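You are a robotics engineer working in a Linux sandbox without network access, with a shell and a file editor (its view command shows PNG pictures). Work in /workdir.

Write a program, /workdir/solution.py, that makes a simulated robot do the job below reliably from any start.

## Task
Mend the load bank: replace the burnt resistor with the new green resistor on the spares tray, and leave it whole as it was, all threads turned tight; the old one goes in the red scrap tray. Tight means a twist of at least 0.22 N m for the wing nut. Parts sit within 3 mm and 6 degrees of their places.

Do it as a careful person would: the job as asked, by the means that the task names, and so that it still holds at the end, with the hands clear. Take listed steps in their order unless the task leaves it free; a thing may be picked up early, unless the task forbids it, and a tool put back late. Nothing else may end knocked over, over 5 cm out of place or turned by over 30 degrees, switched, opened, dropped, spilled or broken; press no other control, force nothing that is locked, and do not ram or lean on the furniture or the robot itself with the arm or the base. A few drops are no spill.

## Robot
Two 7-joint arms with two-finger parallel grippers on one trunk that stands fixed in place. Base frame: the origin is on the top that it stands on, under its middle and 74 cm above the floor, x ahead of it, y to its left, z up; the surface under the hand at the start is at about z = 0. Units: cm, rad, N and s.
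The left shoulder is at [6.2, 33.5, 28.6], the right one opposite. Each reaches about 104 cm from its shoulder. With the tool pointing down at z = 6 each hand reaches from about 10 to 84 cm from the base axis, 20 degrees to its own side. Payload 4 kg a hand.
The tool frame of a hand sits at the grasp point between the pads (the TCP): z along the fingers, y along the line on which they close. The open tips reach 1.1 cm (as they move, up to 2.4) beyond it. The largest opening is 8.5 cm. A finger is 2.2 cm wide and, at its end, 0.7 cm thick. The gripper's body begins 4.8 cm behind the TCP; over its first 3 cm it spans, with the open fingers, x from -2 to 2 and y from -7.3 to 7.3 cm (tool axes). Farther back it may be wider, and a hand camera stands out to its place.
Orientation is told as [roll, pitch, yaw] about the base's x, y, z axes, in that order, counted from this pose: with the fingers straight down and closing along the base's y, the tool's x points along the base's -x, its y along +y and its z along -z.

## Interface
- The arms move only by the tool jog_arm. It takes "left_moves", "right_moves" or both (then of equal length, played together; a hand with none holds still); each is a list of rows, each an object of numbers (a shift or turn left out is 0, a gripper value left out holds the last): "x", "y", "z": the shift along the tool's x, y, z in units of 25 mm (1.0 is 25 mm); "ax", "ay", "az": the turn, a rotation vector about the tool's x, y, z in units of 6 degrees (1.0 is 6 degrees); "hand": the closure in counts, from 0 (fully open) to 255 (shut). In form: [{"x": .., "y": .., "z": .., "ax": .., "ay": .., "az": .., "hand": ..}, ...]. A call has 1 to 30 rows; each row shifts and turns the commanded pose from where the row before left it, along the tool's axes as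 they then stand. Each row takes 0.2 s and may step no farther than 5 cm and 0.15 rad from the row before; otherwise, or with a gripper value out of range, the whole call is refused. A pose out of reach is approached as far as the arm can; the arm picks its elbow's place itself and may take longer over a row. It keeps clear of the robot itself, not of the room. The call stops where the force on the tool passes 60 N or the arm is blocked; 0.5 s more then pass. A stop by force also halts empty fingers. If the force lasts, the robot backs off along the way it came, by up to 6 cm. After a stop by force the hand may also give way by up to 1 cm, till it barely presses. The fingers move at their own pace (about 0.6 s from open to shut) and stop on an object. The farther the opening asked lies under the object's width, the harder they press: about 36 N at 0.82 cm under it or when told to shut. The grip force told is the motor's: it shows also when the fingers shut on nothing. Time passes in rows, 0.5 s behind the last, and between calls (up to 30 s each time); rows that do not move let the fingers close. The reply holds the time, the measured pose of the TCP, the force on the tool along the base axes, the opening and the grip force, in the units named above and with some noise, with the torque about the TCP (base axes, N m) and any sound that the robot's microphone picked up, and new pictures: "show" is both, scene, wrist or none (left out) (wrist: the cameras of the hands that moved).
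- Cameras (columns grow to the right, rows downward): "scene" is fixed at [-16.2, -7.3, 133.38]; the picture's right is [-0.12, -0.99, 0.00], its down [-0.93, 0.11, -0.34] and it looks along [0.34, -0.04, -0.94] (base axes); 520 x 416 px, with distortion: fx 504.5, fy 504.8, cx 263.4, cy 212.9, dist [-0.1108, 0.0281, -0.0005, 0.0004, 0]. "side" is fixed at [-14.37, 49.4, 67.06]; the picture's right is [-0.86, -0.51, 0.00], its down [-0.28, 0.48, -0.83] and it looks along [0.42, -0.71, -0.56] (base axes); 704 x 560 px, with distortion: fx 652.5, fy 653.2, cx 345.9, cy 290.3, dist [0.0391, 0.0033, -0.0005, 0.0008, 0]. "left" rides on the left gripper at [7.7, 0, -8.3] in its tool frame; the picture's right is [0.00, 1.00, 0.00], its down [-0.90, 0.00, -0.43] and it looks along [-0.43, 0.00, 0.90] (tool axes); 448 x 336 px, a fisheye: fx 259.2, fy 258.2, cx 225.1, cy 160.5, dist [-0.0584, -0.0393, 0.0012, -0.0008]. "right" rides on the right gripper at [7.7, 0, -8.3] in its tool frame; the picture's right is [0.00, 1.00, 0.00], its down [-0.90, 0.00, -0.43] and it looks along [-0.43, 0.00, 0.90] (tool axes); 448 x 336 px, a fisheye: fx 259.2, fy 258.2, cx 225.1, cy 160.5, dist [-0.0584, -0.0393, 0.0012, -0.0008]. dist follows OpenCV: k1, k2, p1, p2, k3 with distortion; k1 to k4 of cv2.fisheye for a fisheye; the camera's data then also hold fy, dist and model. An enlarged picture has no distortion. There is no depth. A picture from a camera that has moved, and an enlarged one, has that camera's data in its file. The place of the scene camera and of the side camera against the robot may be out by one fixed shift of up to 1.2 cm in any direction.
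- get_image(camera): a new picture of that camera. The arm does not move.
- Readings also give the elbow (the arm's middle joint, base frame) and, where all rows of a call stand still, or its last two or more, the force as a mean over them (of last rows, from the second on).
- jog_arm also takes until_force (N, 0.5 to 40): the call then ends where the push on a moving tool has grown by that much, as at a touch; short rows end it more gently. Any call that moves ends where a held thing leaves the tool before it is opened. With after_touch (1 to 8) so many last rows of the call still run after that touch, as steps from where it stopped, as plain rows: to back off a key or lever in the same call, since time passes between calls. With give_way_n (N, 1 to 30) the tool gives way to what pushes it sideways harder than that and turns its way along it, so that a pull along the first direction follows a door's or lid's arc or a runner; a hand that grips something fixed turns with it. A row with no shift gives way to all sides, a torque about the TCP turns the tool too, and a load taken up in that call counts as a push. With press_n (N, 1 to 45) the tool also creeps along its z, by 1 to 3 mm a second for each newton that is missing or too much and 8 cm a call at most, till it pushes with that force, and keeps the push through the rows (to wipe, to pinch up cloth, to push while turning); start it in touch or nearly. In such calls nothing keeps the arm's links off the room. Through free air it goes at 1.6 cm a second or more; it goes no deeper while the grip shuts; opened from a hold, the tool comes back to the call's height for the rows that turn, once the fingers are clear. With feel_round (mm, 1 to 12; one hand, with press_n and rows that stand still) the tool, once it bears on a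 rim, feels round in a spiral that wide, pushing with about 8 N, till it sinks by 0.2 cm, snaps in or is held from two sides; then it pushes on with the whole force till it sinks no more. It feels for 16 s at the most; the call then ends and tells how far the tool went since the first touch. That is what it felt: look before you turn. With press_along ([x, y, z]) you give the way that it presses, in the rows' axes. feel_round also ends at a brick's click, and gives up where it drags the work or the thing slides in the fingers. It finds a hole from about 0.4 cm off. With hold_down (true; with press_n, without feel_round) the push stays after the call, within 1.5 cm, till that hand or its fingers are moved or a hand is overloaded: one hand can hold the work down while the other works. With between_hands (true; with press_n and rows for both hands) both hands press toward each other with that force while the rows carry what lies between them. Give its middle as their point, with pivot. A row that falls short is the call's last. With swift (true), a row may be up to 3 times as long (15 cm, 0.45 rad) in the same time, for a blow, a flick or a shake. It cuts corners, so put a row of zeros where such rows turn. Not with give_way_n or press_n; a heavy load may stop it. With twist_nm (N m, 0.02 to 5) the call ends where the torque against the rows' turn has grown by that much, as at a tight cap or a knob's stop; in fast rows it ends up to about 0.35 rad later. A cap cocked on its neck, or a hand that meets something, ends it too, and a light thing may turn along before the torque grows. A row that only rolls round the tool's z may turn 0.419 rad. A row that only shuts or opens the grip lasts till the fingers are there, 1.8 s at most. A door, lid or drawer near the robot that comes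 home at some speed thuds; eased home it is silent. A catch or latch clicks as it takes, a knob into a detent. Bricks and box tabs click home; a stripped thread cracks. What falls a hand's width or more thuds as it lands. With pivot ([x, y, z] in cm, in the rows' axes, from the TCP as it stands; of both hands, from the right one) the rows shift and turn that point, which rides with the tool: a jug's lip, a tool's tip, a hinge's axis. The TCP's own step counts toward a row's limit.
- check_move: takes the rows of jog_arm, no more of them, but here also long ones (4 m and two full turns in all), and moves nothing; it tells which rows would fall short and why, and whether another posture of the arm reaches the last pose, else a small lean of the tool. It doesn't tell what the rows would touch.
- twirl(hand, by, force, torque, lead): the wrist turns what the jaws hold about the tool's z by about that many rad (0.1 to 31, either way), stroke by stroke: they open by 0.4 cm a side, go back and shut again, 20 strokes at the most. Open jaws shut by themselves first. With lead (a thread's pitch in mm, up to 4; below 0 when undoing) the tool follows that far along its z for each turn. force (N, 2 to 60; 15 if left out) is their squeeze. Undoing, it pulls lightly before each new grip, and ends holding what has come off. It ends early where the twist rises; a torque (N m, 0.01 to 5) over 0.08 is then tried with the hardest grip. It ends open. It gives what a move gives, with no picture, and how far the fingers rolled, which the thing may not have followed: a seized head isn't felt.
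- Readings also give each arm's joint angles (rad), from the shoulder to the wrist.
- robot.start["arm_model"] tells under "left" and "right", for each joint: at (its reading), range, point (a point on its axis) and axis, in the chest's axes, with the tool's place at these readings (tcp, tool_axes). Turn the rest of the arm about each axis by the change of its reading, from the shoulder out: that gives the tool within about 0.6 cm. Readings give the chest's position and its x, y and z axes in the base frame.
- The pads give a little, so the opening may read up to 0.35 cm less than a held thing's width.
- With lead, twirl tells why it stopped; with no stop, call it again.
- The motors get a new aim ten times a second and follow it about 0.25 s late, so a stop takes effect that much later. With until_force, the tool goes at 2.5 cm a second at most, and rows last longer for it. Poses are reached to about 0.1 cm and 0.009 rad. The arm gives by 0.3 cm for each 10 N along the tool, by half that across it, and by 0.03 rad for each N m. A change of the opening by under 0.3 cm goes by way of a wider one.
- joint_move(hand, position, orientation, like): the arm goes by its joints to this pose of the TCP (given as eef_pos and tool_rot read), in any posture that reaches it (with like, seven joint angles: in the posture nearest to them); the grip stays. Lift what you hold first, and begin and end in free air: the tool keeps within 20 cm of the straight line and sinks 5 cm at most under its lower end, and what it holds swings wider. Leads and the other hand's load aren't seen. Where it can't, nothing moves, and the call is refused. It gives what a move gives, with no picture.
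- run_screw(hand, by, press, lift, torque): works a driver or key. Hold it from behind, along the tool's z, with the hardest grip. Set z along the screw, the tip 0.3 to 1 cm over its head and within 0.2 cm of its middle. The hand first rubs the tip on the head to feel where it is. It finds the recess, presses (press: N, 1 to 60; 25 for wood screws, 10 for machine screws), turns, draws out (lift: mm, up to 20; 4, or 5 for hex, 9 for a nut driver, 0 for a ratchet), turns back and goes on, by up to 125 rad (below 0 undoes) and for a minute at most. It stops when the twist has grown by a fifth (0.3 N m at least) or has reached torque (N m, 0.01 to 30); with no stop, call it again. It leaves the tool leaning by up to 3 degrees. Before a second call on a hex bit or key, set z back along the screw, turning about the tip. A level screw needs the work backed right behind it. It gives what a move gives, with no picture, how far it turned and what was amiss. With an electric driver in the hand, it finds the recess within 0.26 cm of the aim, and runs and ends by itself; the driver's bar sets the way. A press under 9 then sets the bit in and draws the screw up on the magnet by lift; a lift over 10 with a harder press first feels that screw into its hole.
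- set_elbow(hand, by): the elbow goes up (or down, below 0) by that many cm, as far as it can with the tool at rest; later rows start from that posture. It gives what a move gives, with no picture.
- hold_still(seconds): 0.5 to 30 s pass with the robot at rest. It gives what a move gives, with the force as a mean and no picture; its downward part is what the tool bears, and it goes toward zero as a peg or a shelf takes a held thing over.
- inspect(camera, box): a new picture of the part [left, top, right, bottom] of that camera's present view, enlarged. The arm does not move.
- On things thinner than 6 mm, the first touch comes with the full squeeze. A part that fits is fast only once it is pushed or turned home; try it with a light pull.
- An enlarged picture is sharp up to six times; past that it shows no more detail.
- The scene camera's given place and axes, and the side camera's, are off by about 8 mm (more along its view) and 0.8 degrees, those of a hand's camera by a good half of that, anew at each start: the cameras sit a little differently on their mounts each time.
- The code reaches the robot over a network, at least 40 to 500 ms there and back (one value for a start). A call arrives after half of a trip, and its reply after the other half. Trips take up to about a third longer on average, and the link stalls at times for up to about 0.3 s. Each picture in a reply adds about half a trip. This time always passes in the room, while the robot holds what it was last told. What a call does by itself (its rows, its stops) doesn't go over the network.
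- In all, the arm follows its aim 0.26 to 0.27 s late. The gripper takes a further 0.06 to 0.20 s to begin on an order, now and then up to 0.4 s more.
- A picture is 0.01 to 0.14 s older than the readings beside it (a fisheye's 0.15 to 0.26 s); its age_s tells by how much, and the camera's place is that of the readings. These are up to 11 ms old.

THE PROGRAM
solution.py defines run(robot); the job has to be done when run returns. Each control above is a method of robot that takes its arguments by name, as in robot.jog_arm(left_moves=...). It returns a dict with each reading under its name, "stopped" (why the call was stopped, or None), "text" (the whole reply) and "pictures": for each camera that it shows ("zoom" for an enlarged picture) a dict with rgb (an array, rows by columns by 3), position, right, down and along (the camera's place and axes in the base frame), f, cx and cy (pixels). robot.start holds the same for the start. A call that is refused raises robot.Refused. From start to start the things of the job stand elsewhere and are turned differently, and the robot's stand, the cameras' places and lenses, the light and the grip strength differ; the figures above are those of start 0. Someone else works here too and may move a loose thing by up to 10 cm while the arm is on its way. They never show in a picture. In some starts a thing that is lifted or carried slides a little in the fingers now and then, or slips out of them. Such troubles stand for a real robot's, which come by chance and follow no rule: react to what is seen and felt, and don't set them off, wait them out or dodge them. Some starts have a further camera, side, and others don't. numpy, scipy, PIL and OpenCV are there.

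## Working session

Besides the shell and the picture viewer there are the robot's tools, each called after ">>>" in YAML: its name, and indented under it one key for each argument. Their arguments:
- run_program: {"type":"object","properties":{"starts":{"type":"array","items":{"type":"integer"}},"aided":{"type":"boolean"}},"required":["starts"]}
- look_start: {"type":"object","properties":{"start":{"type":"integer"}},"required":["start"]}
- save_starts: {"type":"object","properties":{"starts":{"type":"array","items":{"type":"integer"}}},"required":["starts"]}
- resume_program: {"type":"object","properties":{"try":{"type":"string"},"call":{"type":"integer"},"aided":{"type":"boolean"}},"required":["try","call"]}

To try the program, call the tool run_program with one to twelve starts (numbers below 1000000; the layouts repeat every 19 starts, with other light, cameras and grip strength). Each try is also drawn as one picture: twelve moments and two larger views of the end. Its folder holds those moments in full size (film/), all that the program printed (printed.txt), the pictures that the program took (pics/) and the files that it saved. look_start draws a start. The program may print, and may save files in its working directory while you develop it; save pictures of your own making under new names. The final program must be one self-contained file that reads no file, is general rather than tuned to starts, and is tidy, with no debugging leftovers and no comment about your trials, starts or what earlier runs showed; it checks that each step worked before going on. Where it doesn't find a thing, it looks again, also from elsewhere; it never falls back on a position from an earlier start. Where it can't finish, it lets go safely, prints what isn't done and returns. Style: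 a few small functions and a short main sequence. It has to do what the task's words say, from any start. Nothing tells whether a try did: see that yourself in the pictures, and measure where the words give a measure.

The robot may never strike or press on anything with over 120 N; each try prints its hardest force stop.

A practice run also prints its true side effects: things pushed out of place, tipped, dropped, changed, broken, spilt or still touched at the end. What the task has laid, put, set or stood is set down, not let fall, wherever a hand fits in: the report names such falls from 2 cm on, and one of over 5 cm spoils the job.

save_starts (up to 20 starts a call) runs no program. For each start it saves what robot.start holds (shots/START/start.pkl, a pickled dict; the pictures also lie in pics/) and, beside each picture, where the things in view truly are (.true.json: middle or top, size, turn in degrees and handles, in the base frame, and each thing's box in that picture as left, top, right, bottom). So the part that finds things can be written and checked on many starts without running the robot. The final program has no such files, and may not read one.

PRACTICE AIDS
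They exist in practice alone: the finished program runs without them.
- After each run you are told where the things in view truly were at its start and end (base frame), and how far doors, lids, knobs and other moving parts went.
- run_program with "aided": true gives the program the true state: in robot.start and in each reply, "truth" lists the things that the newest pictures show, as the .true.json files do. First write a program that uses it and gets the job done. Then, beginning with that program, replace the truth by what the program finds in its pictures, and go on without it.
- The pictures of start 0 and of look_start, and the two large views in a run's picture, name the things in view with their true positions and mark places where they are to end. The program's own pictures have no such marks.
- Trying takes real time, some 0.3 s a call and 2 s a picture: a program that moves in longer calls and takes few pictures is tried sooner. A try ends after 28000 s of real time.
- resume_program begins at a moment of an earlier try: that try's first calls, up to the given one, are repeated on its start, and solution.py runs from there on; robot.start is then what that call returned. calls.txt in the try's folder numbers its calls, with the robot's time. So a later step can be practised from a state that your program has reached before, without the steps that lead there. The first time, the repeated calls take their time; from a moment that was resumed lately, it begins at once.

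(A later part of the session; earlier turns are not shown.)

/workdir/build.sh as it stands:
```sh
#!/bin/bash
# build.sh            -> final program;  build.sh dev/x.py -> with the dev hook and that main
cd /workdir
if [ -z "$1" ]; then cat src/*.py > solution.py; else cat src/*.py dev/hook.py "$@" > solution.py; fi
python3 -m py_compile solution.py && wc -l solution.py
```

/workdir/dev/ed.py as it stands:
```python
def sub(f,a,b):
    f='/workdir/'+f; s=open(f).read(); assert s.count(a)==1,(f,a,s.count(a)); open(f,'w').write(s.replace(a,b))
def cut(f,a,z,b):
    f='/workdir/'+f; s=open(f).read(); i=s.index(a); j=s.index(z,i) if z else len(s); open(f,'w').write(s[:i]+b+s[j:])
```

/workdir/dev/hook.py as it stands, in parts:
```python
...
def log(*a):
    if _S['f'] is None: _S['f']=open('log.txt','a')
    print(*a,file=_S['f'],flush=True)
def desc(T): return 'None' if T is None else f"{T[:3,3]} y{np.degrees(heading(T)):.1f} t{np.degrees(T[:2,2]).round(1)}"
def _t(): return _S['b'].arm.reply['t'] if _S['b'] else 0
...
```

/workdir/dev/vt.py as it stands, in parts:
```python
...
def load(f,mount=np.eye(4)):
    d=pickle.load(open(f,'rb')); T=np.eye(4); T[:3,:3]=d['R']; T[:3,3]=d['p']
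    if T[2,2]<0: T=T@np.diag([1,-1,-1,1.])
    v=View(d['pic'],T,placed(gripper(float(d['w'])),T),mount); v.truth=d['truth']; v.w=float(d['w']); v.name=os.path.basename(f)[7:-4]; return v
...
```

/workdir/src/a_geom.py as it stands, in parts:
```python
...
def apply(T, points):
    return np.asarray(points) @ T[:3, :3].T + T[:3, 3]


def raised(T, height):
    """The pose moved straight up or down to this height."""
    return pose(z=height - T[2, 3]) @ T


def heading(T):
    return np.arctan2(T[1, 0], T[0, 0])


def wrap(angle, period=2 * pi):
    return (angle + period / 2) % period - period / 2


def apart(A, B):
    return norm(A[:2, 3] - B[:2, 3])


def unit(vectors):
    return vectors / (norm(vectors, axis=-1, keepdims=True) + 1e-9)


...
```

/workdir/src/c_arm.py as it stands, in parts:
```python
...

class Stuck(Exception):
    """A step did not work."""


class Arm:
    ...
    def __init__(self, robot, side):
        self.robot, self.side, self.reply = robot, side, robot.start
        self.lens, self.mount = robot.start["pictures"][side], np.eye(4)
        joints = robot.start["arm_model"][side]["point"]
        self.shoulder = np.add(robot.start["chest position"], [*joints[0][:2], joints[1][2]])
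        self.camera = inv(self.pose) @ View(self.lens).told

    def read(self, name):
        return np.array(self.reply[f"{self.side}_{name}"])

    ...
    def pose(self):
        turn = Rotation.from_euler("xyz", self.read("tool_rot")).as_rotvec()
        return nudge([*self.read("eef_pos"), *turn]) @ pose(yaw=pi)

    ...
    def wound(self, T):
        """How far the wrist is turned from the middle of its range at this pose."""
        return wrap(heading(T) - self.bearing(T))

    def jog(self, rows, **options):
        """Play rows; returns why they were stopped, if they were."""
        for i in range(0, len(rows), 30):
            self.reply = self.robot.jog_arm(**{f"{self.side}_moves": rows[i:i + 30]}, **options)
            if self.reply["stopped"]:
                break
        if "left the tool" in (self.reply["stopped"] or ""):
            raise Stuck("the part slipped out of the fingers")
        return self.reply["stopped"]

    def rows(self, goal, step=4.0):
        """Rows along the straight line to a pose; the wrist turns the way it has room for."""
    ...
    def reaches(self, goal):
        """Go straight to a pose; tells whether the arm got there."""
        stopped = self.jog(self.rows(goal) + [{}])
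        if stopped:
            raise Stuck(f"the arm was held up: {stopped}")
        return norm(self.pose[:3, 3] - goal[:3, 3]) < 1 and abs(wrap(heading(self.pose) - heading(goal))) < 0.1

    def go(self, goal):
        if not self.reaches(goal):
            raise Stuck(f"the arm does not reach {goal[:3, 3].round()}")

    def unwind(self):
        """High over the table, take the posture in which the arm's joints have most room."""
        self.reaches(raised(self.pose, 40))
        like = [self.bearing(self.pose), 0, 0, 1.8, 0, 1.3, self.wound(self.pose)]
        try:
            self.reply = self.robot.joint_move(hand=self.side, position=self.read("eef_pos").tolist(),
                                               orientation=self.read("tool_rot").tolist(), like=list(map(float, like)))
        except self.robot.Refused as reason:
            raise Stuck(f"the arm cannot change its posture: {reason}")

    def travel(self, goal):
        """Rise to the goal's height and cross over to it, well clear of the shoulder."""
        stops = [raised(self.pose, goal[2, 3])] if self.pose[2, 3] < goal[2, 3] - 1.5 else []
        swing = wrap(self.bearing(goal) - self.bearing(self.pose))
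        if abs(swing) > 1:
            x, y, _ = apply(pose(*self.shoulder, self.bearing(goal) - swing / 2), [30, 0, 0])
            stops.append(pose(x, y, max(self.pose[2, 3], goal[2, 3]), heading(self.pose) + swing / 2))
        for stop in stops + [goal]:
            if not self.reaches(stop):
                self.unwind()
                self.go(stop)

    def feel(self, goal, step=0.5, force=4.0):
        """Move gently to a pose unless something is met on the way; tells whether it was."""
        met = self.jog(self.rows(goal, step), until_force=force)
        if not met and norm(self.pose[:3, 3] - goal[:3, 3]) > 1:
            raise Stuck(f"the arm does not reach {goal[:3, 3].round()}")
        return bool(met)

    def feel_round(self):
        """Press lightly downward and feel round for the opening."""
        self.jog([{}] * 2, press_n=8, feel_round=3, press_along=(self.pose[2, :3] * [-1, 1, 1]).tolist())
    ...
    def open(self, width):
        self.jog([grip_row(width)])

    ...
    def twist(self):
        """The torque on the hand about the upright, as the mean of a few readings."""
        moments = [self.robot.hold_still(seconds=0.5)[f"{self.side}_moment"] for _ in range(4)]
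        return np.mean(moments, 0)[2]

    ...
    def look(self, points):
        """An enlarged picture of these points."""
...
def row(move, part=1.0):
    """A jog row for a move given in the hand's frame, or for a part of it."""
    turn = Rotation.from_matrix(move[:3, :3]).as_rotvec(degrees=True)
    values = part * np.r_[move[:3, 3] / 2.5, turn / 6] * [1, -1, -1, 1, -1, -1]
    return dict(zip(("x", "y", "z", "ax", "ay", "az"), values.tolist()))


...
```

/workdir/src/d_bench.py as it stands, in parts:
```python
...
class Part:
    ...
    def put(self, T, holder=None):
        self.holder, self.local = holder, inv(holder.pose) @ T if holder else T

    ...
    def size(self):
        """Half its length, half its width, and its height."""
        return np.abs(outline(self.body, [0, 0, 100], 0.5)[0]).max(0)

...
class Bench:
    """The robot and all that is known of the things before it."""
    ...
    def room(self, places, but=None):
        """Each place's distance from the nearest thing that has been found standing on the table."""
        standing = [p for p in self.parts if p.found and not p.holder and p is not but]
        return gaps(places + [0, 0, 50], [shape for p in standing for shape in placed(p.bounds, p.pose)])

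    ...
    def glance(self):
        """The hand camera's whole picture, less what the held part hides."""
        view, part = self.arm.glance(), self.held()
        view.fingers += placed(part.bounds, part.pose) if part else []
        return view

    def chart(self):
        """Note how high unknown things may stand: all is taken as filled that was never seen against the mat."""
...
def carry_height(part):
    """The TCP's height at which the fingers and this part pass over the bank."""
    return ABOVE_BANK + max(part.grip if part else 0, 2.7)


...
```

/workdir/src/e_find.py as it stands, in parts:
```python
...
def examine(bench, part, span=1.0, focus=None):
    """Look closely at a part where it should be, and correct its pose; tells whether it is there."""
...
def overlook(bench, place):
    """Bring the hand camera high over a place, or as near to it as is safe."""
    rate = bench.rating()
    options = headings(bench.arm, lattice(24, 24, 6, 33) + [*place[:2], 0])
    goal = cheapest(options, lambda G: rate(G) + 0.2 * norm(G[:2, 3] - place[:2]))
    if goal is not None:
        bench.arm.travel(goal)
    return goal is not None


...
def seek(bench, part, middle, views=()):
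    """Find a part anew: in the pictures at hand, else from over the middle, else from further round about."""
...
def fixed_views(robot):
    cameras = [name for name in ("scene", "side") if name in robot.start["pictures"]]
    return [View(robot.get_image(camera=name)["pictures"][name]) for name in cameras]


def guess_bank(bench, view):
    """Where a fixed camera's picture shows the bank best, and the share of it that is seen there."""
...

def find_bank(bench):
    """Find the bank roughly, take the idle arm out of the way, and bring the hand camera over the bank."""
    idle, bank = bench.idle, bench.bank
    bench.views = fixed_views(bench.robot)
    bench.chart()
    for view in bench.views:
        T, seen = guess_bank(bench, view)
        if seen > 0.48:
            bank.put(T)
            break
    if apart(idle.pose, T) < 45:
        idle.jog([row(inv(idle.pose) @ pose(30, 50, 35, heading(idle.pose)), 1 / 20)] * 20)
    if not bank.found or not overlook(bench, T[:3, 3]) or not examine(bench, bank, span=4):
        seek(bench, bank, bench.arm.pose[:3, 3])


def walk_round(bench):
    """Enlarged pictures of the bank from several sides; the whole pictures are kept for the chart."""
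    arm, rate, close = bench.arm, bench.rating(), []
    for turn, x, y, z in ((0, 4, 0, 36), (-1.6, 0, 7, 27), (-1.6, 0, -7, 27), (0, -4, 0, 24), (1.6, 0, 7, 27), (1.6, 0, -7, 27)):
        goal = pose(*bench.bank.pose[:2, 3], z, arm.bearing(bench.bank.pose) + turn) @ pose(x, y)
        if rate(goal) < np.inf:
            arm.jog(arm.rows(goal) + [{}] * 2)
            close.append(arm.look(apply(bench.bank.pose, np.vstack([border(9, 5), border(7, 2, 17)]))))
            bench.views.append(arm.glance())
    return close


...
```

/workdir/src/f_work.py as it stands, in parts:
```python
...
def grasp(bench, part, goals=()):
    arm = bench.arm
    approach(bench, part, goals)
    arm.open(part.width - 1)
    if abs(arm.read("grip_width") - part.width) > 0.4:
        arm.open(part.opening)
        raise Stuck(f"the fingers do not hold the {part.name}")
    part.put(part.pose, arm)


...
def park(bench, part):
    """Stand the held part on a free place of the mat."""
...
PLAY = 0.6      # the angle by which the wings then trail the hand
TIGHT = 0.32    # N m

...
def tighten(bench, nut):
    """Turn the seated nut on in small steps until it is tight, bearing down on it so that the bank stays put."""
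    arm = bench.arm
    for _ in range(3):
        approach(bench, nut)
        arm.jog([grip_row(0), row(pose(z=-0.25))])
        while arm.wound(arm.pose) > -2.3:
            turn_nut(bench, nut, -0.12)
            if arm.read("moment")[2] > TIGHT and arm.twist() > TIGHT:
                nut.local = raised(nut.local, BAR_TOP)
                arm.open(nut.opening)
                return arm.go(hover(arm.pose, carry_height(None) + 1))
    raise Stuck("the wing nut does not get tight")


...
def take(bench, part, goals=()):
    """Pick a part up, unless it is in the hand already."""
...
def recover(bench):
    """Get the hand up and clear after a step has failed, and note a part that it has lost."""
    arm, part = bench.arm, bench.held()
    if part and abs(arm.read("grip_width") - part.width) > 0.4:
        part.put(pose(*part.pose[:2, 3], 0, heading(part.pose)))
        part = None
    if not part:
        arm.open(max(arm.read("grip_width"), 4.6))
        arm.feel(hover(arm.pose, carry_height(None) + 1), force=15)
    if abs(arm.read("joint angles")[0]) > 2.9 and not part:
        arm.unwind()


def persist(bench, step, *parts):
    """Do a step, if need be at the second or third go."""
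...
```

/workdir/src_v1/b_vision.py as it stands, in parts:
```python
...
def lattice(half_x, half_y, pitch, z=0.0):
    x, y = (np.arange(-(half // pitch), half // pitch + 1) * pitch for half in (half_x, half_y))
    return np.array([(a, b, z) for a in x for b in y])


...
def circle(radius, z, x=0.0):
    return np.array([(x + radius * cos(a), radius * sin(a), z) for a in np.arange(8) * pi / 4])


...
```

View /workdir/view/a.png

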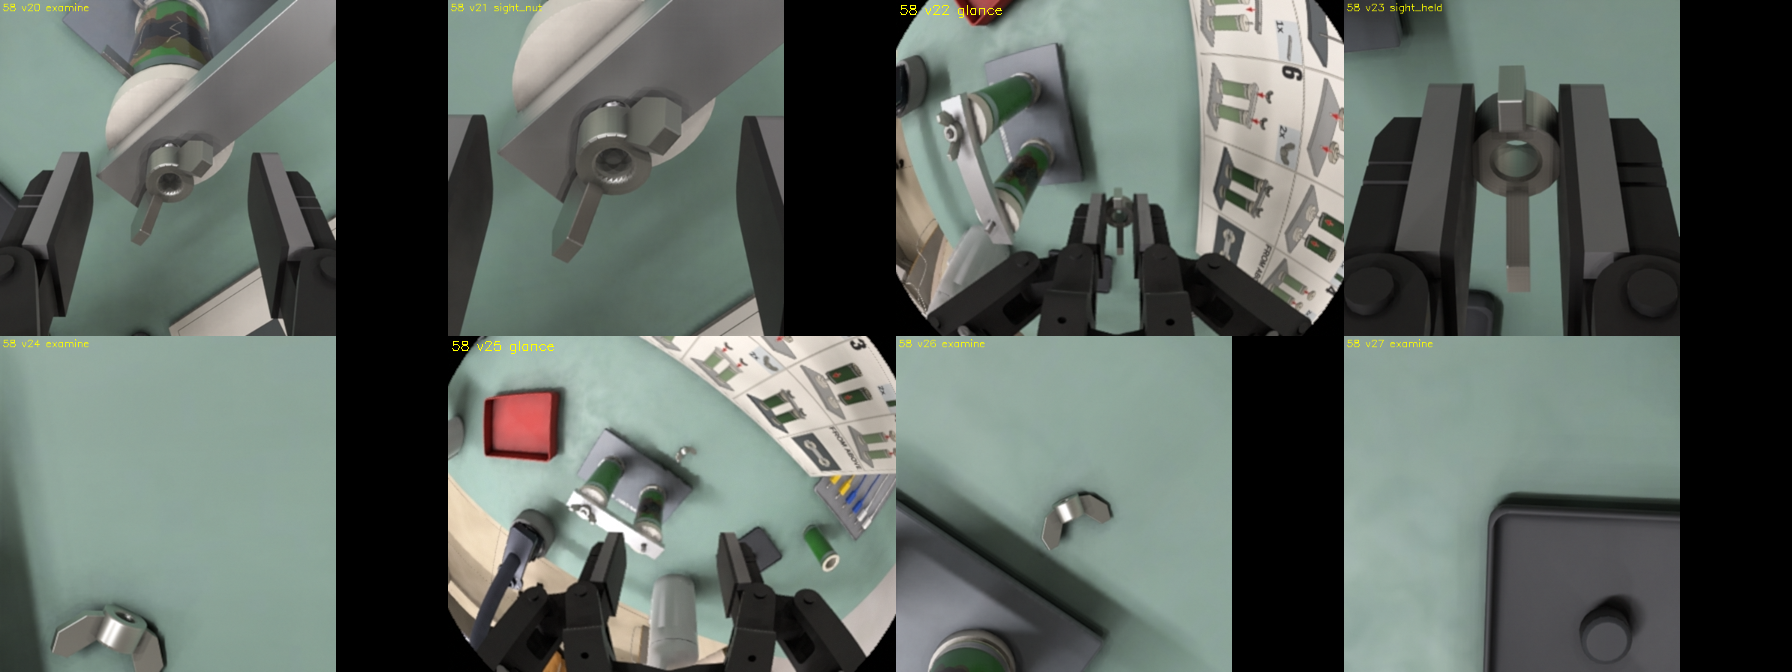

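```bash
cd /workdir && rm -rf src_v2 && cp -r src src_v2 && cat > dev/e1.py <<'E'
from ed import *
cut('src/c_arm.py','    def unwind(self):','    def feel(self','''    def unwind(self):
        """Draw the hand in, high over the table, and take the posture in which the joints have most room."""
        bearing = np.clip(self.bearing(self.pose), -0.6, 1.0)
        home = pose(*self.shoulder[:2], CEILING, bearing) @ pose(30)
        self.reaches(raised(self.pose, CEILING))
        self.reaches(pose(*home[:3, 3], bearing + self.wound(self.pose)))
        try:
            self.reply = self.robot.set_elbow(hand=self.side, by=30)
            self.reply = self.robot.joint_move(hand=self.side, position=home[:3, 3].tolist(),
                                               orientation=[0, 0, float(wrap(bearing + pi))],
                                               like=[float(bearing), 0, 0, 1.8, 0, 1.3, 0])
        except self.robot.Refused as reason:
            raise Stuck(f"the arm cannot change its posture: {reason}")

    def crosses(self, goal):
        """Rise to the goal's height and cross over to it, well clear of the shoulder; tells whether it got there."""
        stops = [raised(self.pose, goal[2, 3])] if self.pose[2, 3] < goal[2, 3] - 1.5 else []
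        swing = wrap(self.bearing(goal) - self.bearing(self.pose))
        if abs(swing) > 1:
            x, y, _ = apply(pose(*self.shoulder, self.bearing(goal) - swing / 2), [30, 0, 0])
            stops.append(pose(x, y, max(self.pose[2, 3], goal[2, 3]), heading(self.pose) + swing / 2))
        return all([self.reaches(stop) for stop in stops + [goal]][-1:])

    def travel(self, goal):
        """Cross over to a pose, if need be from a fresh posture."""
        if not self.crosses(goal) or abs(self.read("joint angles")[0]) > 2.1:
            self.unwind()
            if not self.crosses(goal):
                raise Stuck(f"the arm does not reach {goal[:3, 3].round()}")

''')
sub('src/c_arm.py','''        return all([self.reaches(stop) for stop in stops + [goal]][-1:])
''','''        for stop in stops:
            self.reaches(stop)
        return self.reaches(goal)
''')
sub('src/c_arm.py','''class Stuck(Exception):''','''CEILING = 33    # the height at which the hand passes over all on the table and the arm stays under any shelf


class Stuck(Exception):''')
sub('src/c_arm.py','''        self.lens, self.mount = robot.start["pictures"][side], np.eye(4)
''','''        self.lens, self.mount, self.hold = robot.start["pictures"][side], np.eye(4), 0
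''')
sub('src/c_arm.py','''        """Play rows; returns why they were stopped, if they were."""
''','''        """Play rows; returns why they were stopped, if they were."""
        if "hand" in rows[0]:
            self.hold = 0
''')
sub('src/c_arm.py','''        if "left the tool" in (self.reply["stopped"] or ""):
            raise''','''        if self.read("grip_width") < self.hold - 0.5:
            self.hold = 0
            raise''')
sub('src/f_work.py','''    part.put(part.pose, arm)
''','''    arm.hold = arm.read("grip_width")
    part.put(part.pose, arm)
''')
cut('src/e_find.py','def find_bank(bench):','def walk_round','''def find_bank(bench):
    """Find the bank roughly, take the idle arm out of the way, and bring the hand camera over the bank."""
    idle, bank = bench.idle, bench.bank
    bench.views = fixed_views(bench.robot)
    bench.chart()
    for view in bench.views:
        T, seen = guess_bank(bench, view)
        if seen > 0.48:
            bank.put(T)
            break
    if apart(idle.pose, T) < 45 or apart(idle.pose, pose(*bench.arm.shoulder)) < 65:
        for goal in (raised(idle.pose, CEILING), pose(30, 50, CEILING, heading(idle.pose))):
            idle.jog([row(inv(idle.pose) @ goal, 1 / 20)] * 20)
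    bench.arm.unwind()
    if not bank.found or not overlook(bench, T[:3, 3]) or not examine(bench, bank, span=4):
        seek(bench, bank, bench.arm.pose[:3, 3])


''')
sub('src/e_find.py','lattice(24, 24, 6, 33)','lattice(24, 24, 6, CEILING)')
sub('src/e_find.py','((0, 4, 0, 36),','((0, 4, 0, CEILING),')
sub('src/f_work.py','TIGHT = 0.32    # N m','TIGHT = 0.28    # N m')
sub('src/f_work.py','if arm.read("moment")[2] > TIGHT and arm.twist() > TIGHT:','if arm.read("moment")[2] > 1.3 * TIGHT and arm.twist() > TIGHT:')
sub('src/f_work.py','''    if abs(arm.read("joint angles")[0]) > 2.9 and not part:
        arm.unwind()
''','')
E
python3 dev/e1.py && grep -n "twist\|Mz=0.[2-9]" runs/017_start72/log.txt | sed -E 's/\{.*F=//' | W=110 bash dev/lg.sh | head -60; for s in $(seq 0 18); do python3 -c "
import pickle,numpy as np
d=pickle.load(open('/workdir/shots/$s/start.pkl','rb')); print($s,d['left_eef_pos'],d['right_eef_pos'])"; done
```

```text
51: 103.3 rjog4 [.6 .3 .5] Mz=-.02 w=1.88 
55: 110.0 rjog9 [-1.1 .4 -.4] Mz=-.03 w=1.93 
59: 117.1 rjog9 [-1.7 -.1 .5] Mz=-.04 w=1.91 
63: 123.9 rjog9 [-1.9 .7 .2] Mz=-.05 w=1.98 
67: 130.3 rjog9 [-1.2 -.6 -.7] Mz=-.02 w=1.96 
71: 137.1 rjog9 [-3.2 -1.6 1.9] Mz=-.04 w=1.92 
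76: 144.9 rjog9 [-1.5 0 .5] Mz=-.03 w=1.98 
80: 151.8 rjog9 [-2.7 -1.8 1.] Mz=-.05 w=1.94 
84: 158.6 rjog9 [-1.6 -1.2 1.2] Mz=-.05 w=1.9 
88: 165.8 rjog9 [-1.4 .2 -.2] Mz=-.03 w=1.92 
92: 172.8 rjog9 [-.5 -1.1 -.2] Mz=-.06 w=1.98 
96: 179.7 rjog9 [-.5 -.5 .6] Mz=-.02 w=2.0 
100: 186.6 rjog9 [.4 -.6 .6] Mz=0.02 w=1.85 
105: 195.2 rjog9 [-.7 .1 -.4] Mz=-.03 w=1.89 
151: 240.2 rjog4 [-1.8 -2. -.6] Mz=-.05 w=1.98 
155: 247.5 rjog9 [-2. -.3 .4] Mz=-.06 w=1.95 
159: 254.7 rjog9 [-2.7 -1.6 1.] Mz=-.03 w=1.89 
163: 261.9 rjog9 [-2.2 -1.8 .8] Mz=-.07 w=1.92 
167: 269.0 rjog9 [-2.3 -1.5 -.3] Mz=-.03 w=1.96 
171: 276.2 rjog9 [-2.5 -1.3 .6] Mz=-.07 w=1.9 
175: 283.7 rjog9 [-2.6 -1.3 -.1] Mz=-.06 w=1.93 
179: 290.9 rjog9 [-3.4 -.9 -.2] Mz=-.05 w=1.94 
184: 299.1 rjog9 [-1.6 -2.1 -.4] Mz=-.03 w=1.88 
188: 306.1 rjog9 [-2.3 -.9 .6] Mz=-.03 w=1.92 
192: 313.1 rjog9 [-1.8 -1.2 .1] Mz=-.02 w=1.94 
196: 320.6 rjog9 [-1.9 -.9 1.1] Mz=-.05 w=1.97 
200: 327.8 rjog9 [-.1 -.1 .2] Mz=0.04 w=1.95 
205: 335.9 rjog9 [-.5 .8 .1] Mz=-.01 w=1.98 
469: 651.0 rjog6 [4.5 -4.8 4.1] Mz=0.01 w=1.4 
480: 663.7 rjog8 [.9 .4 .2] Mz=0.05 w=1.9 
484: 670.9 rjog9 [.2 -.7 .5] Mz=0.06 w=1.96 
488: 677.9 rjog9 [.7 -.3 .1] Mz=0.06 w=2.01 
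492: 685.1 rjog9 [1. .1 -.2] Mz=0.02 w=1.9 
496: 692.5 rjog9 [.7 -.3 .8] Mz=0.05 w=1.98 
500: 699.7 rjog9 [.6 -.1 .5] Mz=0.07 w=1.96 
504: 706.7 rjog9 [-.3 -.1 -1.] Mz=0.04 w=2.0 
509: 715.9 rjog9 [.9 .5 -.4] Mz=0.02 w=1.93 
513: 723.1 rjog9 [-.6 -.8 -.1] Mz=0.05 w=1.95 
517: 730.0 rjog9 [.8 .2 -.7] Mz=0.03 w=1.94 
521: 737.1 rjog9 [1.6 -2.5 -.3] Mz=0.03 w=1.86 
525: 743.5 rjog9 [0 -.6 0] Mz=-.01 w=1.94 stopped in row 7 (right hand): the torque grew by the amount asked; 
539: 753.9 rjog1 [13.06 -2.48 18.07] y53.1  F=[1.8 -2.1 5.3] Mz=0.22 w=1.34 
540: 754.7 rjog1 [13.06 -2.49 18.07] y46.4 t[-.3 0] F=[2.3 -1.2 4.5] Mz=0.28 w=1.34 
541: 755.5 rjog1 [13.07 -2.5 18.06] y39.9 t[-.3 0] F=[2.3 -.4 4.9] Mz=0.35 w=1.34 
542: twist .153 wound -37.1
543: 760.5 rjog1 [13.06 -2.51 18.06] y33.0 t[-.3 .1] F=[2.9 -1.7 5.] Mz=0.37 w=1.34 
544: twist .185 wound -44.0
545: 765.5 rjog1 [13.06 -2.52 18.05] y26.4 t[-.2 .1] F=[2.1 -1.2 5.4] Mz=0.36 w=1.36 
546: twist .203 wound -50.6
547: 770.5 rjog1 [13.03 -2.56 18.06] y19.5 t[-.4 .2] F=[3.4 -1. 4.5] Mz=0.52 w=1.37 
548: twist .290 wound -57.5
549: 775.5 rjog1 [13.03 -2.57 18.06] y13.0 t[-.3 .1] F=[.9 -.8 4.9] Mz=0.53 w=1.37 
550: twist .400 wound -64.0
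584: 813.5 rjog7 [3.3 2.3 -.6] Mz=-.01 w=1.41 
594: 827.9 rjog8 [.5 -1.8 -1.3] Mz=0.03 w=1.89 
598: 836.6 rjog9 [.8 -1. 0] Mz=0.02 w=1.97 
602: 845.2 rjog9 [.4 -.3 1.4] Mz=0.04 w=1.96 
606: 854.0 rjog9 [1.9 -1.2 .1] Mz=0.05 w=1.86 
610: 862.3 rjog9 [.3 -.8 .6] Mz=0.0 w=1.89 
614: 869.4 rjog9 [.5 -2.7 -.6] Mz=0.07 w=1.9 
0 [54.28, 2.61, 30.33] [45.54, -42.13, 38.43]
1 [54.27, -3.06, 30.34] [47.28, -43.12, 30.31]
2 [54.35, -1.57, 30.34] [43.8, -46.62, 36.99]
3 [53.77, 7.8, 36.09] [35.85, -28.83, 34.96]
4 [54.35, 0.86, 32.8] [49.58, -49.6, 30.33]
5 [36.56, 8.97, 38.43] [45.38, -29.92, 33.36]
6 [54.17, -4.01, 30.31] [40.31, -36.5, 33.47]
7 [45.36, -7.6, 38.17] [40.09, -51.13, 35.33]
8 [36.78, 7.88, 32.74] [30.19, -22.45, 39.14]
9 [45.95, 0.08, 36.01] [36.81, -27.61, 38.48]
10 [45.25, 8.25, 30.31] [45.89, -38.81, 37.45]
11 [54.2, -3.61, 34.58] [30.06, -34.82, 40.87]
12 [45.23, -8.25, 32.78] [16.93, -66.27, 32.86]
13 [41.58, 35.0, 37.88] [37.0, -6.71, 37.75]
14 [54.22, -3.66, 30.33] [37.25, -50.43, 37.85]
15 [45.98, 0.17, 36.68] [30.02, -22.72, 41.32]
16 [54.24, -3.18, 30.32] [40.47, -47.9, 38.08]
17 [36.82, 7.61, 38.43] [48.43, -24.68, 30.35]
18 [54.34, -1.62, 32.63] [30.23, -34.69, 41.11]
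```

```bash
cd /workdir && cat > dev/e2.py <<'E'
from ed import *
sub('src/e_find.py','''    if apart(idle.pose, T) < 45 or apart(idle.pose, pose(*bench.arm.shoulder)) < 65:
        for goal in (raised(idle.pose, CEILING), pose(30, 50, CEILING, heading(idle.pose))):
            idle.jog([row(inv(idle.pose) @ goal, 1 / 20)] * 20)
''','''    for goal in (raised(idle.pose, CEILING), pose(30, 50, CEILING, heading(idle.pose))):
        idle.jog([row(inv(idle.pose) @ goal, 1 / 20)] * 20)
''')
E
python3 dev/e2.py
cat > dev/exp4.py <<'E'
class Dropped(Exception): pass
def things(robot,name):
    out=[]
    for cam in ('scene','right'):
        r=robot.get_image(camera=cam); out+=[t for t in r['truth'] if t['name']==name]
    return out
def drop(bench,part,near):
    global sight_held
    a=bench.arm; robot=bench.robot
    take(bench,part)
    if near:
        G=raised(a.pose,carry_height(part)); a.go(G)
        d=unit(np.array([1.,-.3,0]))*near
        a.go(pose(*d)@G)
    else:
        keep=sight_held
        def boom(*x): raise Dropped()
        sight_held=boom
        try: park(bench,part)
        except Dropped: pass
        finally: sight_held=keep
    at=part.pose
    a.open(part.width+0.6); log('DROP',part.name,desc(at),[l for l in a.reply['text'].split('\n') if 'heard' in l])
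    r=robot.hold_still(seconds=3); log([l for l in r['text'].split('\n') if 'heard' in l])
    part.holder=part.local=None
    a.open(part.opening)
    overlook(bench,at[:3,3])
    name=part.name.replace('new','green')
    c=[t for t in things(robot,name) if t['foot_top_z'][0]<1.25 or part in bench.nuts and t['centre'][2]<16]
    log('LANDED',part.name,[(t['centre'],t['yaw'],t['tilt'],t['foot_top_z']) for t in c])
    a.jog([{}]); a.glance()
    if c:
        t=min(c,key=lambda t:norm(np.array(t['centre'])[:2]-at[:2,3])); p=np.array([*t['centre'][:2],0])
        overlook(bench,p); a.glance(); a.jog([{}]); a.look(p+circle(part.size.max()/(2 if part.lugs else 1)+3,1))
def run(robot):
    bench=Bench(robot); k=int(robot.start['right_eef_pos'][0]*100)
    try:
        persist(bench,survey)
        for i,part in enumerate((*bench.nuts,bench.bar,bench.bush,bench.burnt,bench.spare)):
            persist(bench,drop,part,0 if part is bench.spare else (0,0,6)[(k+i)%3])
    except Exception: log(traceback.format_exc())
    log('END',_t()); print('END',_t())
E
./build.sh dev/exp4.py
```

```text
1267 solution.py
```

>>> run_program:
  starts: [57,59,60,75,68,64,73,70]
  aided: true

```text
start 57: the program ran to its end; ended at 642 s after 255 calls; force stops 0; side effects: bank burnt was dropped, not set down; burnt resistor was let fall 22 cm into its place; picture: runs/019_start57/film.png
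truly, at the start (base frame, cm): load bank base middle [27.6, -13.7, 8.4], turned -99.0 degrees; ceramic bush middle [28.3, -9.5, 2.2], turned -99.0 degrees; green resistor middle [27.6, -9.4, 7.9], turned -99.0 degrees; ceramic bush middle [28.3, -9.5, 13.6], turned -99.0 degrees; ceramic bush middle [27.0, -17.8, 2.2], turned -99.0 degrees; green resistor middle [12.4, -42.9, 5.5], turned -81.0 degrees; ceramic bush middle [27.0, -17.8, 13.6], turned -99.0 degrees; clamp bar middle [27.6, -13.7, 15.0], turned -99.0 degrees; wing nut middle [28.3, -9.5, 16.4], turned -99.0 degrees; wing nut middle [27.0, -17.8, 16.4], turned -99.0 degrees; burnt resistor middle [26.3, -17.7, 7.9], turned -99.0 degrees; red scrap tray inside top [21.7, 17.3, 0.5], turned -80.0 degrees; load bank leaflet middle [48.3, -10.9, 13.3], turned -91.0 degrees; green patch lead middle [52.7, 16.6, 0.8]; green banana plug middle [42.2, 14.6, 1.2], turned -90.0 degrees; blue banana plug middle [42.2, -48.2, 1.2], turned -90.0 degrees
truly, at the end (base frame, cm): load bank base middle [27.7, -13.7, 8.4], turned -99.0 degrees; ceramic bush middle [28.3, -9.5, 2.2], turned -99.0 degrees; green resistor middle [27.6, -9.4, 7.9], turned -98.0 degrees; ceramic bush middle [28.3, -9.5, 13.6], turned -98.0 degrees; ceramic bush middle [27.0, -17.9, 2.2], turned -99.0 degrees; green resistor middle [12.8, -17.3, 1.7], turned -45.0 degrees; ceramic bush middle [32.9, -19.6, 2.5], turned -99.0 degrees; clamp bar middle [27.1, -1.9, 0.5], turned -176.0 degrees; wing nut middle [16.2, -4.4, 0.9], turned 92.0 degrees; wing nut middle [32.8, -19.6, 0.9], turned 93.0 degrees; burnt resistor middle [10.1, -4.3, 2.1], turned 60.0 degrees; red scrap tray inside top [21.7, 17.3, 0.5], turned -80.0 degrees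; grey t-shirt middle [35.9, 51.0, 2.9]; spares tray middle [19.4, -35.4, 1.1], turned -88.0 degrees; red banana plug middle [42.2, 33.8, 1.2], turned -90.0 degrees; red banana plug middle [42.2, 29.8, 1.2], turned -90.0 degrees
END 641.6

start 59: the program ran to its end; ended at 407 s after 167 calls; force stops 0; side effects: none; picture: runs/019_start59/film.png
truly, at the start (base frame, cm): load bank base middle [16.3, -12.6, 8.4], turned -135.0 degrees; ceramic bush middle [19.3, -9.6, 2.2], turned -135.0 degrees; green resistor middle [18.8, -9.1, 7.9], turned -135.0 degrees; ceramic bush middle [19.3, -9.6, 13.6], turned -135.0 degrees; ceramic bush middle [13.4, -15.5, 2.2], turned -135.0 degrees; green resistor middle [24.8, -50.1, 5.5], turned -39.0 degrees; ceramic bush middle [13.4, -15.5, 13.6], turned -135.0 degrees; clamp bar middle [16.3, -12.6, 15.0], turned -135.0 degrees; wing nut middle [19.3, -9.6, 16.4], turned -135.0 degrees; wing nut middle [13.4, -15.5, 16.4], turned -135.0 degrees; burnt resistor middle [12.9, -15.1, 7.9], turned -135.0 degrees; red scrap tray inside top [24.7, 13.6, 0.5], turned -105.0 degrees; load bank leaflet middle [52.8, -15.9, 13.3], turned -86.0 degrees; green banana plug middle [47.2, 9.6, 1.2], turned -90.0 degrees; green patch lead middle [57.7, 11.6, 0.8]; green banana plug middle [47.2, 13.6, 1.2], turned -90.0 degrees
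truly, at the end (base frame, cm): 
trying again: the part slipped out of the fingers
trying again: the hand cannot get at the clamp bar
END 406.8

start 60: the program ran to its end; ended at 615 s after 254 calls; force stops 0; side effects: bank burnt was dropped, not set down; burnt resistor was let fall 19 cm into its place; picture: runs/019_start60/film.png
truly, at the start (base frame, cm): load bank base middle [31.2, -13.8, 8.4], turned -35.0 degrees; ceramic bush middle [27.8, -11.4, 2.2], turned -35.0 degrees; green resistor middle [27.4, -11.9, 7.9], turned -35.0 degrees; ceramic bush middle [27.8, -11.4, 13.6], turned -35.0 degrees; ceramic bush middle [34.6, -16.2, 2.2], turned -35.0 degrees; green resistor middle [25.4, -40.1, 5.5], turned -42.0 degrees; ceramic bush middle [34.6, -16.2, 13.6], turned -35.0 degrees; clamp bar middle [31.2, -13.8, 15.0], turned -35.0 degrees; wing nut middle [27.8, -11.4, 16.4], turned -35.0 degrees; wing nut middle [34.6, -16.2, 16.4], turned -35.0 degrees; burnt resistor middle [34.2, -16.8, 7.9], turned -35.0 degrees; red scrap tray inside top [21.6, 24.3, 0.5], turned -74.0 degrees; load bank leaflet middle [53.0, -6.0, 13.3], turned -90.0 degrees; green banana plug middle [47.2, 19.6, 1.2], turned -90.0 degrees; green banana plug middle [47.2, 23.6, 1.2], turned -90.0 degrees; black banana plug middle [47.2, 27.2, 1.2], turned -90.0 degrees
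truly, at the end (base frame, cm): load bank base middle [31.2, -13.8, 8.4], turned -35.0 degrees; ceramic bush middle [27.7, -11.3, 2.2], turned -35.0 degrees; green resistor middle [27.3, -11.9, 7.9], turned -35.0 degrees; ceramic bush middle [27.7, -11.3, 13.6], turned -35.0 degrees; ceramic bush middle [34.7, -16.3, 2.2], turned -35.0 degrees; green resistor middle [33.0, -10.9, 3.4], turned 158.0 degrees; ceramic bush middle [17.4, -4.5, 0.9], turned -67.0 degrees; clamp bar middle [31.2, 3.2, 0.5], turned 5.0 degrees; wing nut middle [37.5, -3.3, 0.9], turned -79.0 degrees; wing nut middle [31.1, -0.5, 0.9], turned 157.0 degrees; burnt resistor middle [41.3, -24.0, 1.6], turned 12.0 degrees; red scrap tray inside top [21.6, 24.3, 0.5], turned -74.0 degrees; load bank leaflet middle [53.5, -6.1, 13.3], turned -89.0 degrees; grey t-shirt middle [40.9, 56.0, 2.9]; red banana plug middle [47.2, 38.8, 1.2], turned -90.0 degrees; spares tray middle [24.5, -30.0, 1.1], turned -90.0 degrees
END 614.9

start 75: the program ran to its end; ended at 541 s after 245 calls; force stops 0; side effects: bank burnt was dropped, not set down; burnt resistor was let fall 19 cm into its place; picture: runs/019_start75/film.png
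truly, at the start (base frame, cm): load bank base middle [19.4, -16.3, 8.4], turned -114.0 degrees; ceramic bush middle [21.2, -12.5, 2.2], turned -114.0 degrees; green resistor middle [20.5, -12.2, 7.9], turned -114.0 degrees; ceramic bush middle [21.1, -12.5, 13.6], turned -114.0 degrees; ceramic bush middle [17.7, -20.2, 2.2], turned -114.0 degrees; green resistor middle [30.8, -32.1, 5.5], turned 86.0 degrees; ceramic bush middle [17.7, -20.2, 13.6], turned -114.0 degrees; clamp bar middle [19.4, -16.3, 15.0], turned -114.0 degrees; wing nut middle [21.2, -12.5, 16.4], turned -114.0 degrees; wing nut middle [17.7, -20.2, 16.4], turned -114.0 degrees; burnt resistor middle [17.1, -19.9, 7.9], turned -114.0 degrees; red scrap tray inside top [18.7, 8.4, 0.5], turned -61.0 degrees; load bank leaflet middle [53.6, -15.8, 13.3], turned -93.0 degrees; yellow banana plug middle [47.2, -45.6, 1.2], turned -90.0 degrees; blue banana plug middle [47.2, -49.2, 1.2], turned -90.0 degrees; yellow banana plug middle [47.2, -41.6, 1.2], turned -90.0 degrees
truly, at the end (base frame, cm): load bank base middle [19.4, -16.3, 8.4], turned -114.0 degrees; ceramic bush middle [21.2, -12.5, 2.2], turned -114.0 degrees; green resistor middle [20.5, -12.2, 7.9], turned -114.0 degrees; ceramic bush middle [21.2, -12.5, 13.6], turned -114.0 degrees; ceramic bush middle [17.7, -20.2, 2.2], turned -114.0 degrees; green resistor middle [34.6, -16.1, 5.5], turned 135.0 degrees; ceramic bush middle [34.2, -23.8, 1.4], turned -29.0 degrees; clamp bar middle [33.9, -27.1, 0.5], turned -158.0 degrees; wing nut middle [29.1, -19.0, 0.9], turned -17.0 degrees; wing nut middle [20.0, -17.0, 1.9], turned 41.0 degrees; burnt resistor middle [27.3, -24.5, 5.5], turned -55.0 degrees; red scrap tray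 inside top [18.7, 8.4, 0.5], turned -61.0 degrees; load bank leaflet middle [53.6, -15.8, 13.3], turned -93.0 degrees; grey t-shirt middle [40.9, 46.0, 2.9]; spares tray middle [24.9, -40.5, 1.1], turned -94.0 degrees; red banana plug middle [47.2, 28.8, 1.2], turned -90.0 degrees
END 541.0

start 68: the program ran to its end; ended at 600 s after 259 calls; force stops 0; side effects: bank burnt was dropped, not set down; burnt resistor was let fall 22 cm into its place; picture: runs/019_start68/film.png
truly, at the start (base frame, cm): load bank base middle [21.2, -14.3, 8.4], turned -57.0 degrees; ceramic bush middle [18.9, -10.8, 2.2], turned -57.0 degrees; green resistor middle [18.3, -11.1, 7.9], turned -57.0 degrees; ceramic bush middle [18.9, -10.8, 13.6], turned -57.0 degrees; ceramic bush middle [23.5, -17.8, 2.2], turned -57.0 degrees; green resistor middle [12.9, -41.7, 5.5], turned -13.0 degrees; ceramic bush middle [23.5, -17.8, 13.6], turned -57.0 degrees; clamp bar middle [21.2, -14.3, 15.0], turned -57.0 degrees; wing nut middle [18.9, -10.8, 16.4], turned -57.0 degrees; wing nut middle [23.5, -17.8, 16.4], turned -57.0 degrees; burnt resistor middle [22.9, -18.2, 7.9], turned -57.0 degrees; red scrap tray inside top [20.8, 9.6, 0.5], turned -121.0 degrees; load bank leaflet middle [53.0, -16.0, 13.3], turned -90.0 degrees; green banana plug middle [47.2, 9.6, 1.2], turned -90.0 degrees; green patch lead middle [57.7, 11.6, 0.8]; green banana plug middle [47.2, 13.6, 1.2], turned -90.0 degrees
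truly, at the end (base frame, cm): load bank base middle [21.2, -14.3, 8.4], turned -57.0 degrees; ceramic bush middle [18.9, -10.8, 2.2], turned -57.0 degrees; green resistor middle [18.3, -11.1, 7.9], turned -57.0 degrees; ceramic bush middle [18.9, -10.8, 13.6], turned -57.0 degrees; ceramic bush middle [23.5, -17.9, 2.2], turned -58.0 degrees; green resistor middle [29.1, -10.9, 2.3], turned 0.0 degrees; ceramic bush middle [32.5, -10.7, 0.9], turned -89.0 degrees; clamp bar middle [38.9, -6.1, 0.5], turned -77.0 degrees; wing nut middle [19.5, -17.0, 2.0], turned -112.0 degrees; wing nut middle [20.3, -15.8, 2.9], turned 48.0 degrees; burnt resistor middle [34.7, -25.8, 1.6], turned 57.0 degrees; red scrap tray inside top [20.8, 9.6, 0.5], turned -121.0 degrees; grey t-shirt middle [40.9, 46.0, 2.9]; load bank leaflet middle [53.0, -16.0, 13.3], turned -90.0 degrees; red scrap tray middle [20.8, 9.6, 1.8], turned -121.0 degrees; red banana plug middle [47.2, 28.8, 1.2], turned -90.0 degrees
END 600.3

start 64: the program ran to its end; ended at 571 s after 249 calls; force stops 0; side effects: bank burnt was dropped, not set down; burnt resistor was let fall 19 cm into its place; picture: runs/019_start64/film.png
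truly, at the start (base frame, cm): load bank base middle [16.6, -12.6, 8.4], turned -120.0 degrees; ceramic bush middle [18.7, -9.0, 2.2], turned -120.0 degrees; green resistor middle [18.0, -8.6, 7.9], turned -120.0 degrees; ceramic bush middle [18.7, -9.0, 13.6], turned -120.0 degrees; ceramic bush middle [14.5, -16.3, 2.2], turned -120.0 degrees; green resistor middle [24.6, -28.5, 5.5], turned 118.0 degrees; ceramic bush middle [14.5, -16.3, 13.6], turned -120.0 degrees; clamp bar middle [16.6, -12.6, 15.0], turned -120.0 degrees; wing nut middle [18.7, -9.0, 16.4], turned -120.0 degrees; wing nut middle [14.5, -16.3, 16.4], turned -120.0 degrees; burnt resistor middle [13.9, -15.9, 7.9], turned -120.0 degrees; red scrap tray inside top [23.8, 11.5, 0.5], turned -102.0 degrees; load bank leaflet middle [53.0, -16.0, 13.3], turned -90.0 degrees; green banana plug middle [47.2, 9.6, 1.2], turned -90.0 degrees; green patch lead middle [57.7, 11.6, 0.8]; green banana plug middle [47.2, 13.6, 1.2], turned -90.0 degrees
truly, at the end (base frame, cm): load bank base middle [16.6, -12.6, 8.4], turned -120.0 degrees; ceramic bush middle [18.7, -9.0, 2.2], turned -120.0 degrees; green resistor middle [18.0, -8.6, 7.9], turned -120.0 degrees; ceramic bush middle [18.7, -9.0, 13.6], turned -120.0 degrees; ceramic bush middle [14.5, -16.3, 2.2], turned -120.0 degrees; green resistor middle [25.6, -25.3, 5.5], turned 124.0 degrees; ceramic bush middle [27.8, -16.5, 0.9], turned -94.0 degrees; clamp bar middle [36.6, -20.2, 0.5], turned -90.0 degrees; wing nut middle [39.9, -14.9, 0.9], turned 172.0 degrees; wing nut middle [33.3, -20.0, 0.7], turned -80.0 degrees; burnt resistor middle [29.6, -5.4, 5.5], turned 177.0 degrees; red scrap tray inside top [23.8, 11.5, 0.5], turned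 -102.0 degrees; grey t-shirt middle [40.9, 46.0, 2.9]; spares tray middle [19.5, -39.5, 1.1], turned -92.0 degrees; load bank leaflet middle [53.0, -16.0, 13.3], turned -90.0 degrees; red banana plug middle [47.2, 28.8, 1.2], turned -90.0 degrees
END 570.4

start 73: the program ran to its end; ended at 555 s after 242 calls; force stops 0; side effects: bank burnt was dropped, not set down; burnt resistor was let fall 18 cm into its place; picture: runs/019_start73/film.png
truly, at the start (base frame, cm): load bank base middle [16.8, -13.8, 8.4], turned -154.0 degrees; ceramic bush middle [20.5, -12.0, 2.2], turned -154.0 degrees; green resistor middle [20.2, -11.4, 7.9], turned -154.0 degrees; ceramic bush middle [20.5, -12.0, 13.6], turned -154.0 degrees; ceramic bush middle [13.0, -15.7, 2.2], turned -154.0 degrees; green resistor middle [36.6, -32.6, 5.5], turned 74.0 degrees; ceramic bush middle [13.0, -15.7, 13.6], turned -154.0 degrees; clamp bar middle [16.8, -13.8, 15.0], turned -154.0 degrees; wing nut middle [20.5, -12.0, 16.4], turned -154.0 degrees; wing nut middle [13.0, -15.7, 16.4], turned -154.0 degrees; burnt resistor middle [12.7, -15.1, 7.9], turned -154.0 degrees; red scrap tray inside top [23.4, 8.6, 0.5], turned -115.0 degrees; load bank leaflet middle [53.0, -16.0, 13.3], turned -90.0 degrees; blue banana plug middle [47.2, -49.2, 1.2], turned -90.0 degrees; yellow banana plug middle [47.2, -45.6, 1.2], turned -90.0 degrees; blue banana plug middle [47.2, -53.2, 1.2], turned -90.0 degrees
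truly, at the end (base frame, cm): load bank base middle [16.8, -13.8, 8.4], turned -154.0 degrees; ceramic bush middle [20.5, -12.0, 2.2], turned -154.0 degrees; green resistor middle [20.2, -11.4, 7.9], turned -154.0 degrees; ceramic bush middle [20.5, -12.0, 13.6], turned -154.0 degrees; ceramic bush middle [13.0, -15.7, 2.2], turned -154.0 degrees; green resistor middle [31.0, -3.9, 5.5], turned 170.0 degrees; ceramic bush middle [36.7, -6.3, 0.9], turned 72.0 degrees; clamp bar middle [31.1, -18.0, 0.5], turned -148.0 degrees; wing nut middle [26.3, -13.8, 2.2], turned -62.0 degrees; wing nut middle [31.2, -10.3, 0.9], turned -134.0 degrees; burnt resistor middle [18.5, -16.8, 6.8], turned -157.0 degrees; red scrap tray inside top [23.4, 8.6, 0.5], turned -115.0 degrees; grey t-shirt middle [40.9, 46.0, 2.9]; load bank leaflet middle [53.0, -16.0, 13.3], turned -90.0 degrees; red scrap tray middle [23.4, 8.6, 1.8], turned -115.0 degrees; green banana plug middle [47.2, 9.6, 1.2], turned -90.0 degrees
END 554.6

start 70: the program ran to its end; ended at 576 s after 242 calls; force stops 0; side effects: bank burnt was dropped, not set down; bank resistor1 was dropped, not set down; bank bar was dropped, not set down; burnt resistor was let fall 22 cm into its place; picture: runs/019_start70/film.png
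truly, at the start (base frame, cm): load bank base middle [24.4, 4.8, 8.4], turned -144.0 degrees; ceramic bush middle [27.8, 7.3, 2.2], turned -144.0 degrees; green resistor middle [27.4, 7.9, 7.9], turned -144.0 degrees; ceramic bush middle [27.8, 7.3, 13.6], turned -144.0 degrees; ceramic bush middle [21.0, 2.4, 2.2], turned -144.0 degrees; green resistor middle [20.4, -12.4, 5.5], turned 107.0 degrees; ceramic bush middle [21.0, 2.4, 13.6], turned -144.0 degrees; clamp bar middle [24.4, 4.8, 15.0], turned -144.0 degrees; wing nut middle [27.8, 7.3, 16.4], turned -144.0 degrees; wing nut middle [21.0, 2.4, 16.4], turned -144.0 degrees; burnt resistor middle [20.6, 2.9, 7.9], turned -144.0 degrees; red scrap tray inside top [23.5, 27.3, 0.5], turned -111.0 degrees; load bank leaflet middle [53.0, -1.0, 13.3], turned -90.0 degrees; black banana plug middle [47.2, 36.2, 1.2], turned -90.0 degrees; black banana plug middle [47.2, 32.2, 1.2], turned -90.0 degrees; red banana plug middle [47.2, 39.8, 1.2], turned -90.0 degrees
truly, at the end (base frame, cm): load bank base middle [24.4, 4.8, 8.4], turned -144.0 degrees; ceramic bush middle [27.8, 7.3, 2.2], turned -144.0 degrees; green resistor middle [27.4, 7.8, 7.9], turned -144.0 degrees; ceramic bush middle [27.8, 7.3, 13.6], turned -144.0 degrees; ceramic bush middle [21.1, 2.3, 2.2], turned -144.0 degrees; green resistor middle [25.5, -10.4, 5.5], turned 101.0 degrees; ceramic bush middle [14.6, 12.2, 0.9], turned -141.0 degrees; clamp bar middle [31.8, 0.9, 0.5], turned -144.0 degrees; wing nut middle [31.5, -3.7, 0.6], turned 19.0 degrees; wing nut middle [29.3, -6.0, 0.9], turned -146.0 degrees; burnt resistor middle [26.0, 14.5, 2.7], turned -62.0 degrees; red scrap tray inside top [25.5, 31.4, 0.5], turned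 -103.0 degrees; grey t-shirt middle [40.9, 61.0, 2.9]; spares tray middle [18.6, -24.7, 1.1], turned -98.0 degrees; red banana plug middle [47.2, 43.8, 1.2], turned -90.0 degrees; red scrap tray middle [25.5, 31.4, 1.8], turned -103.0 degrees
END 575.2
```

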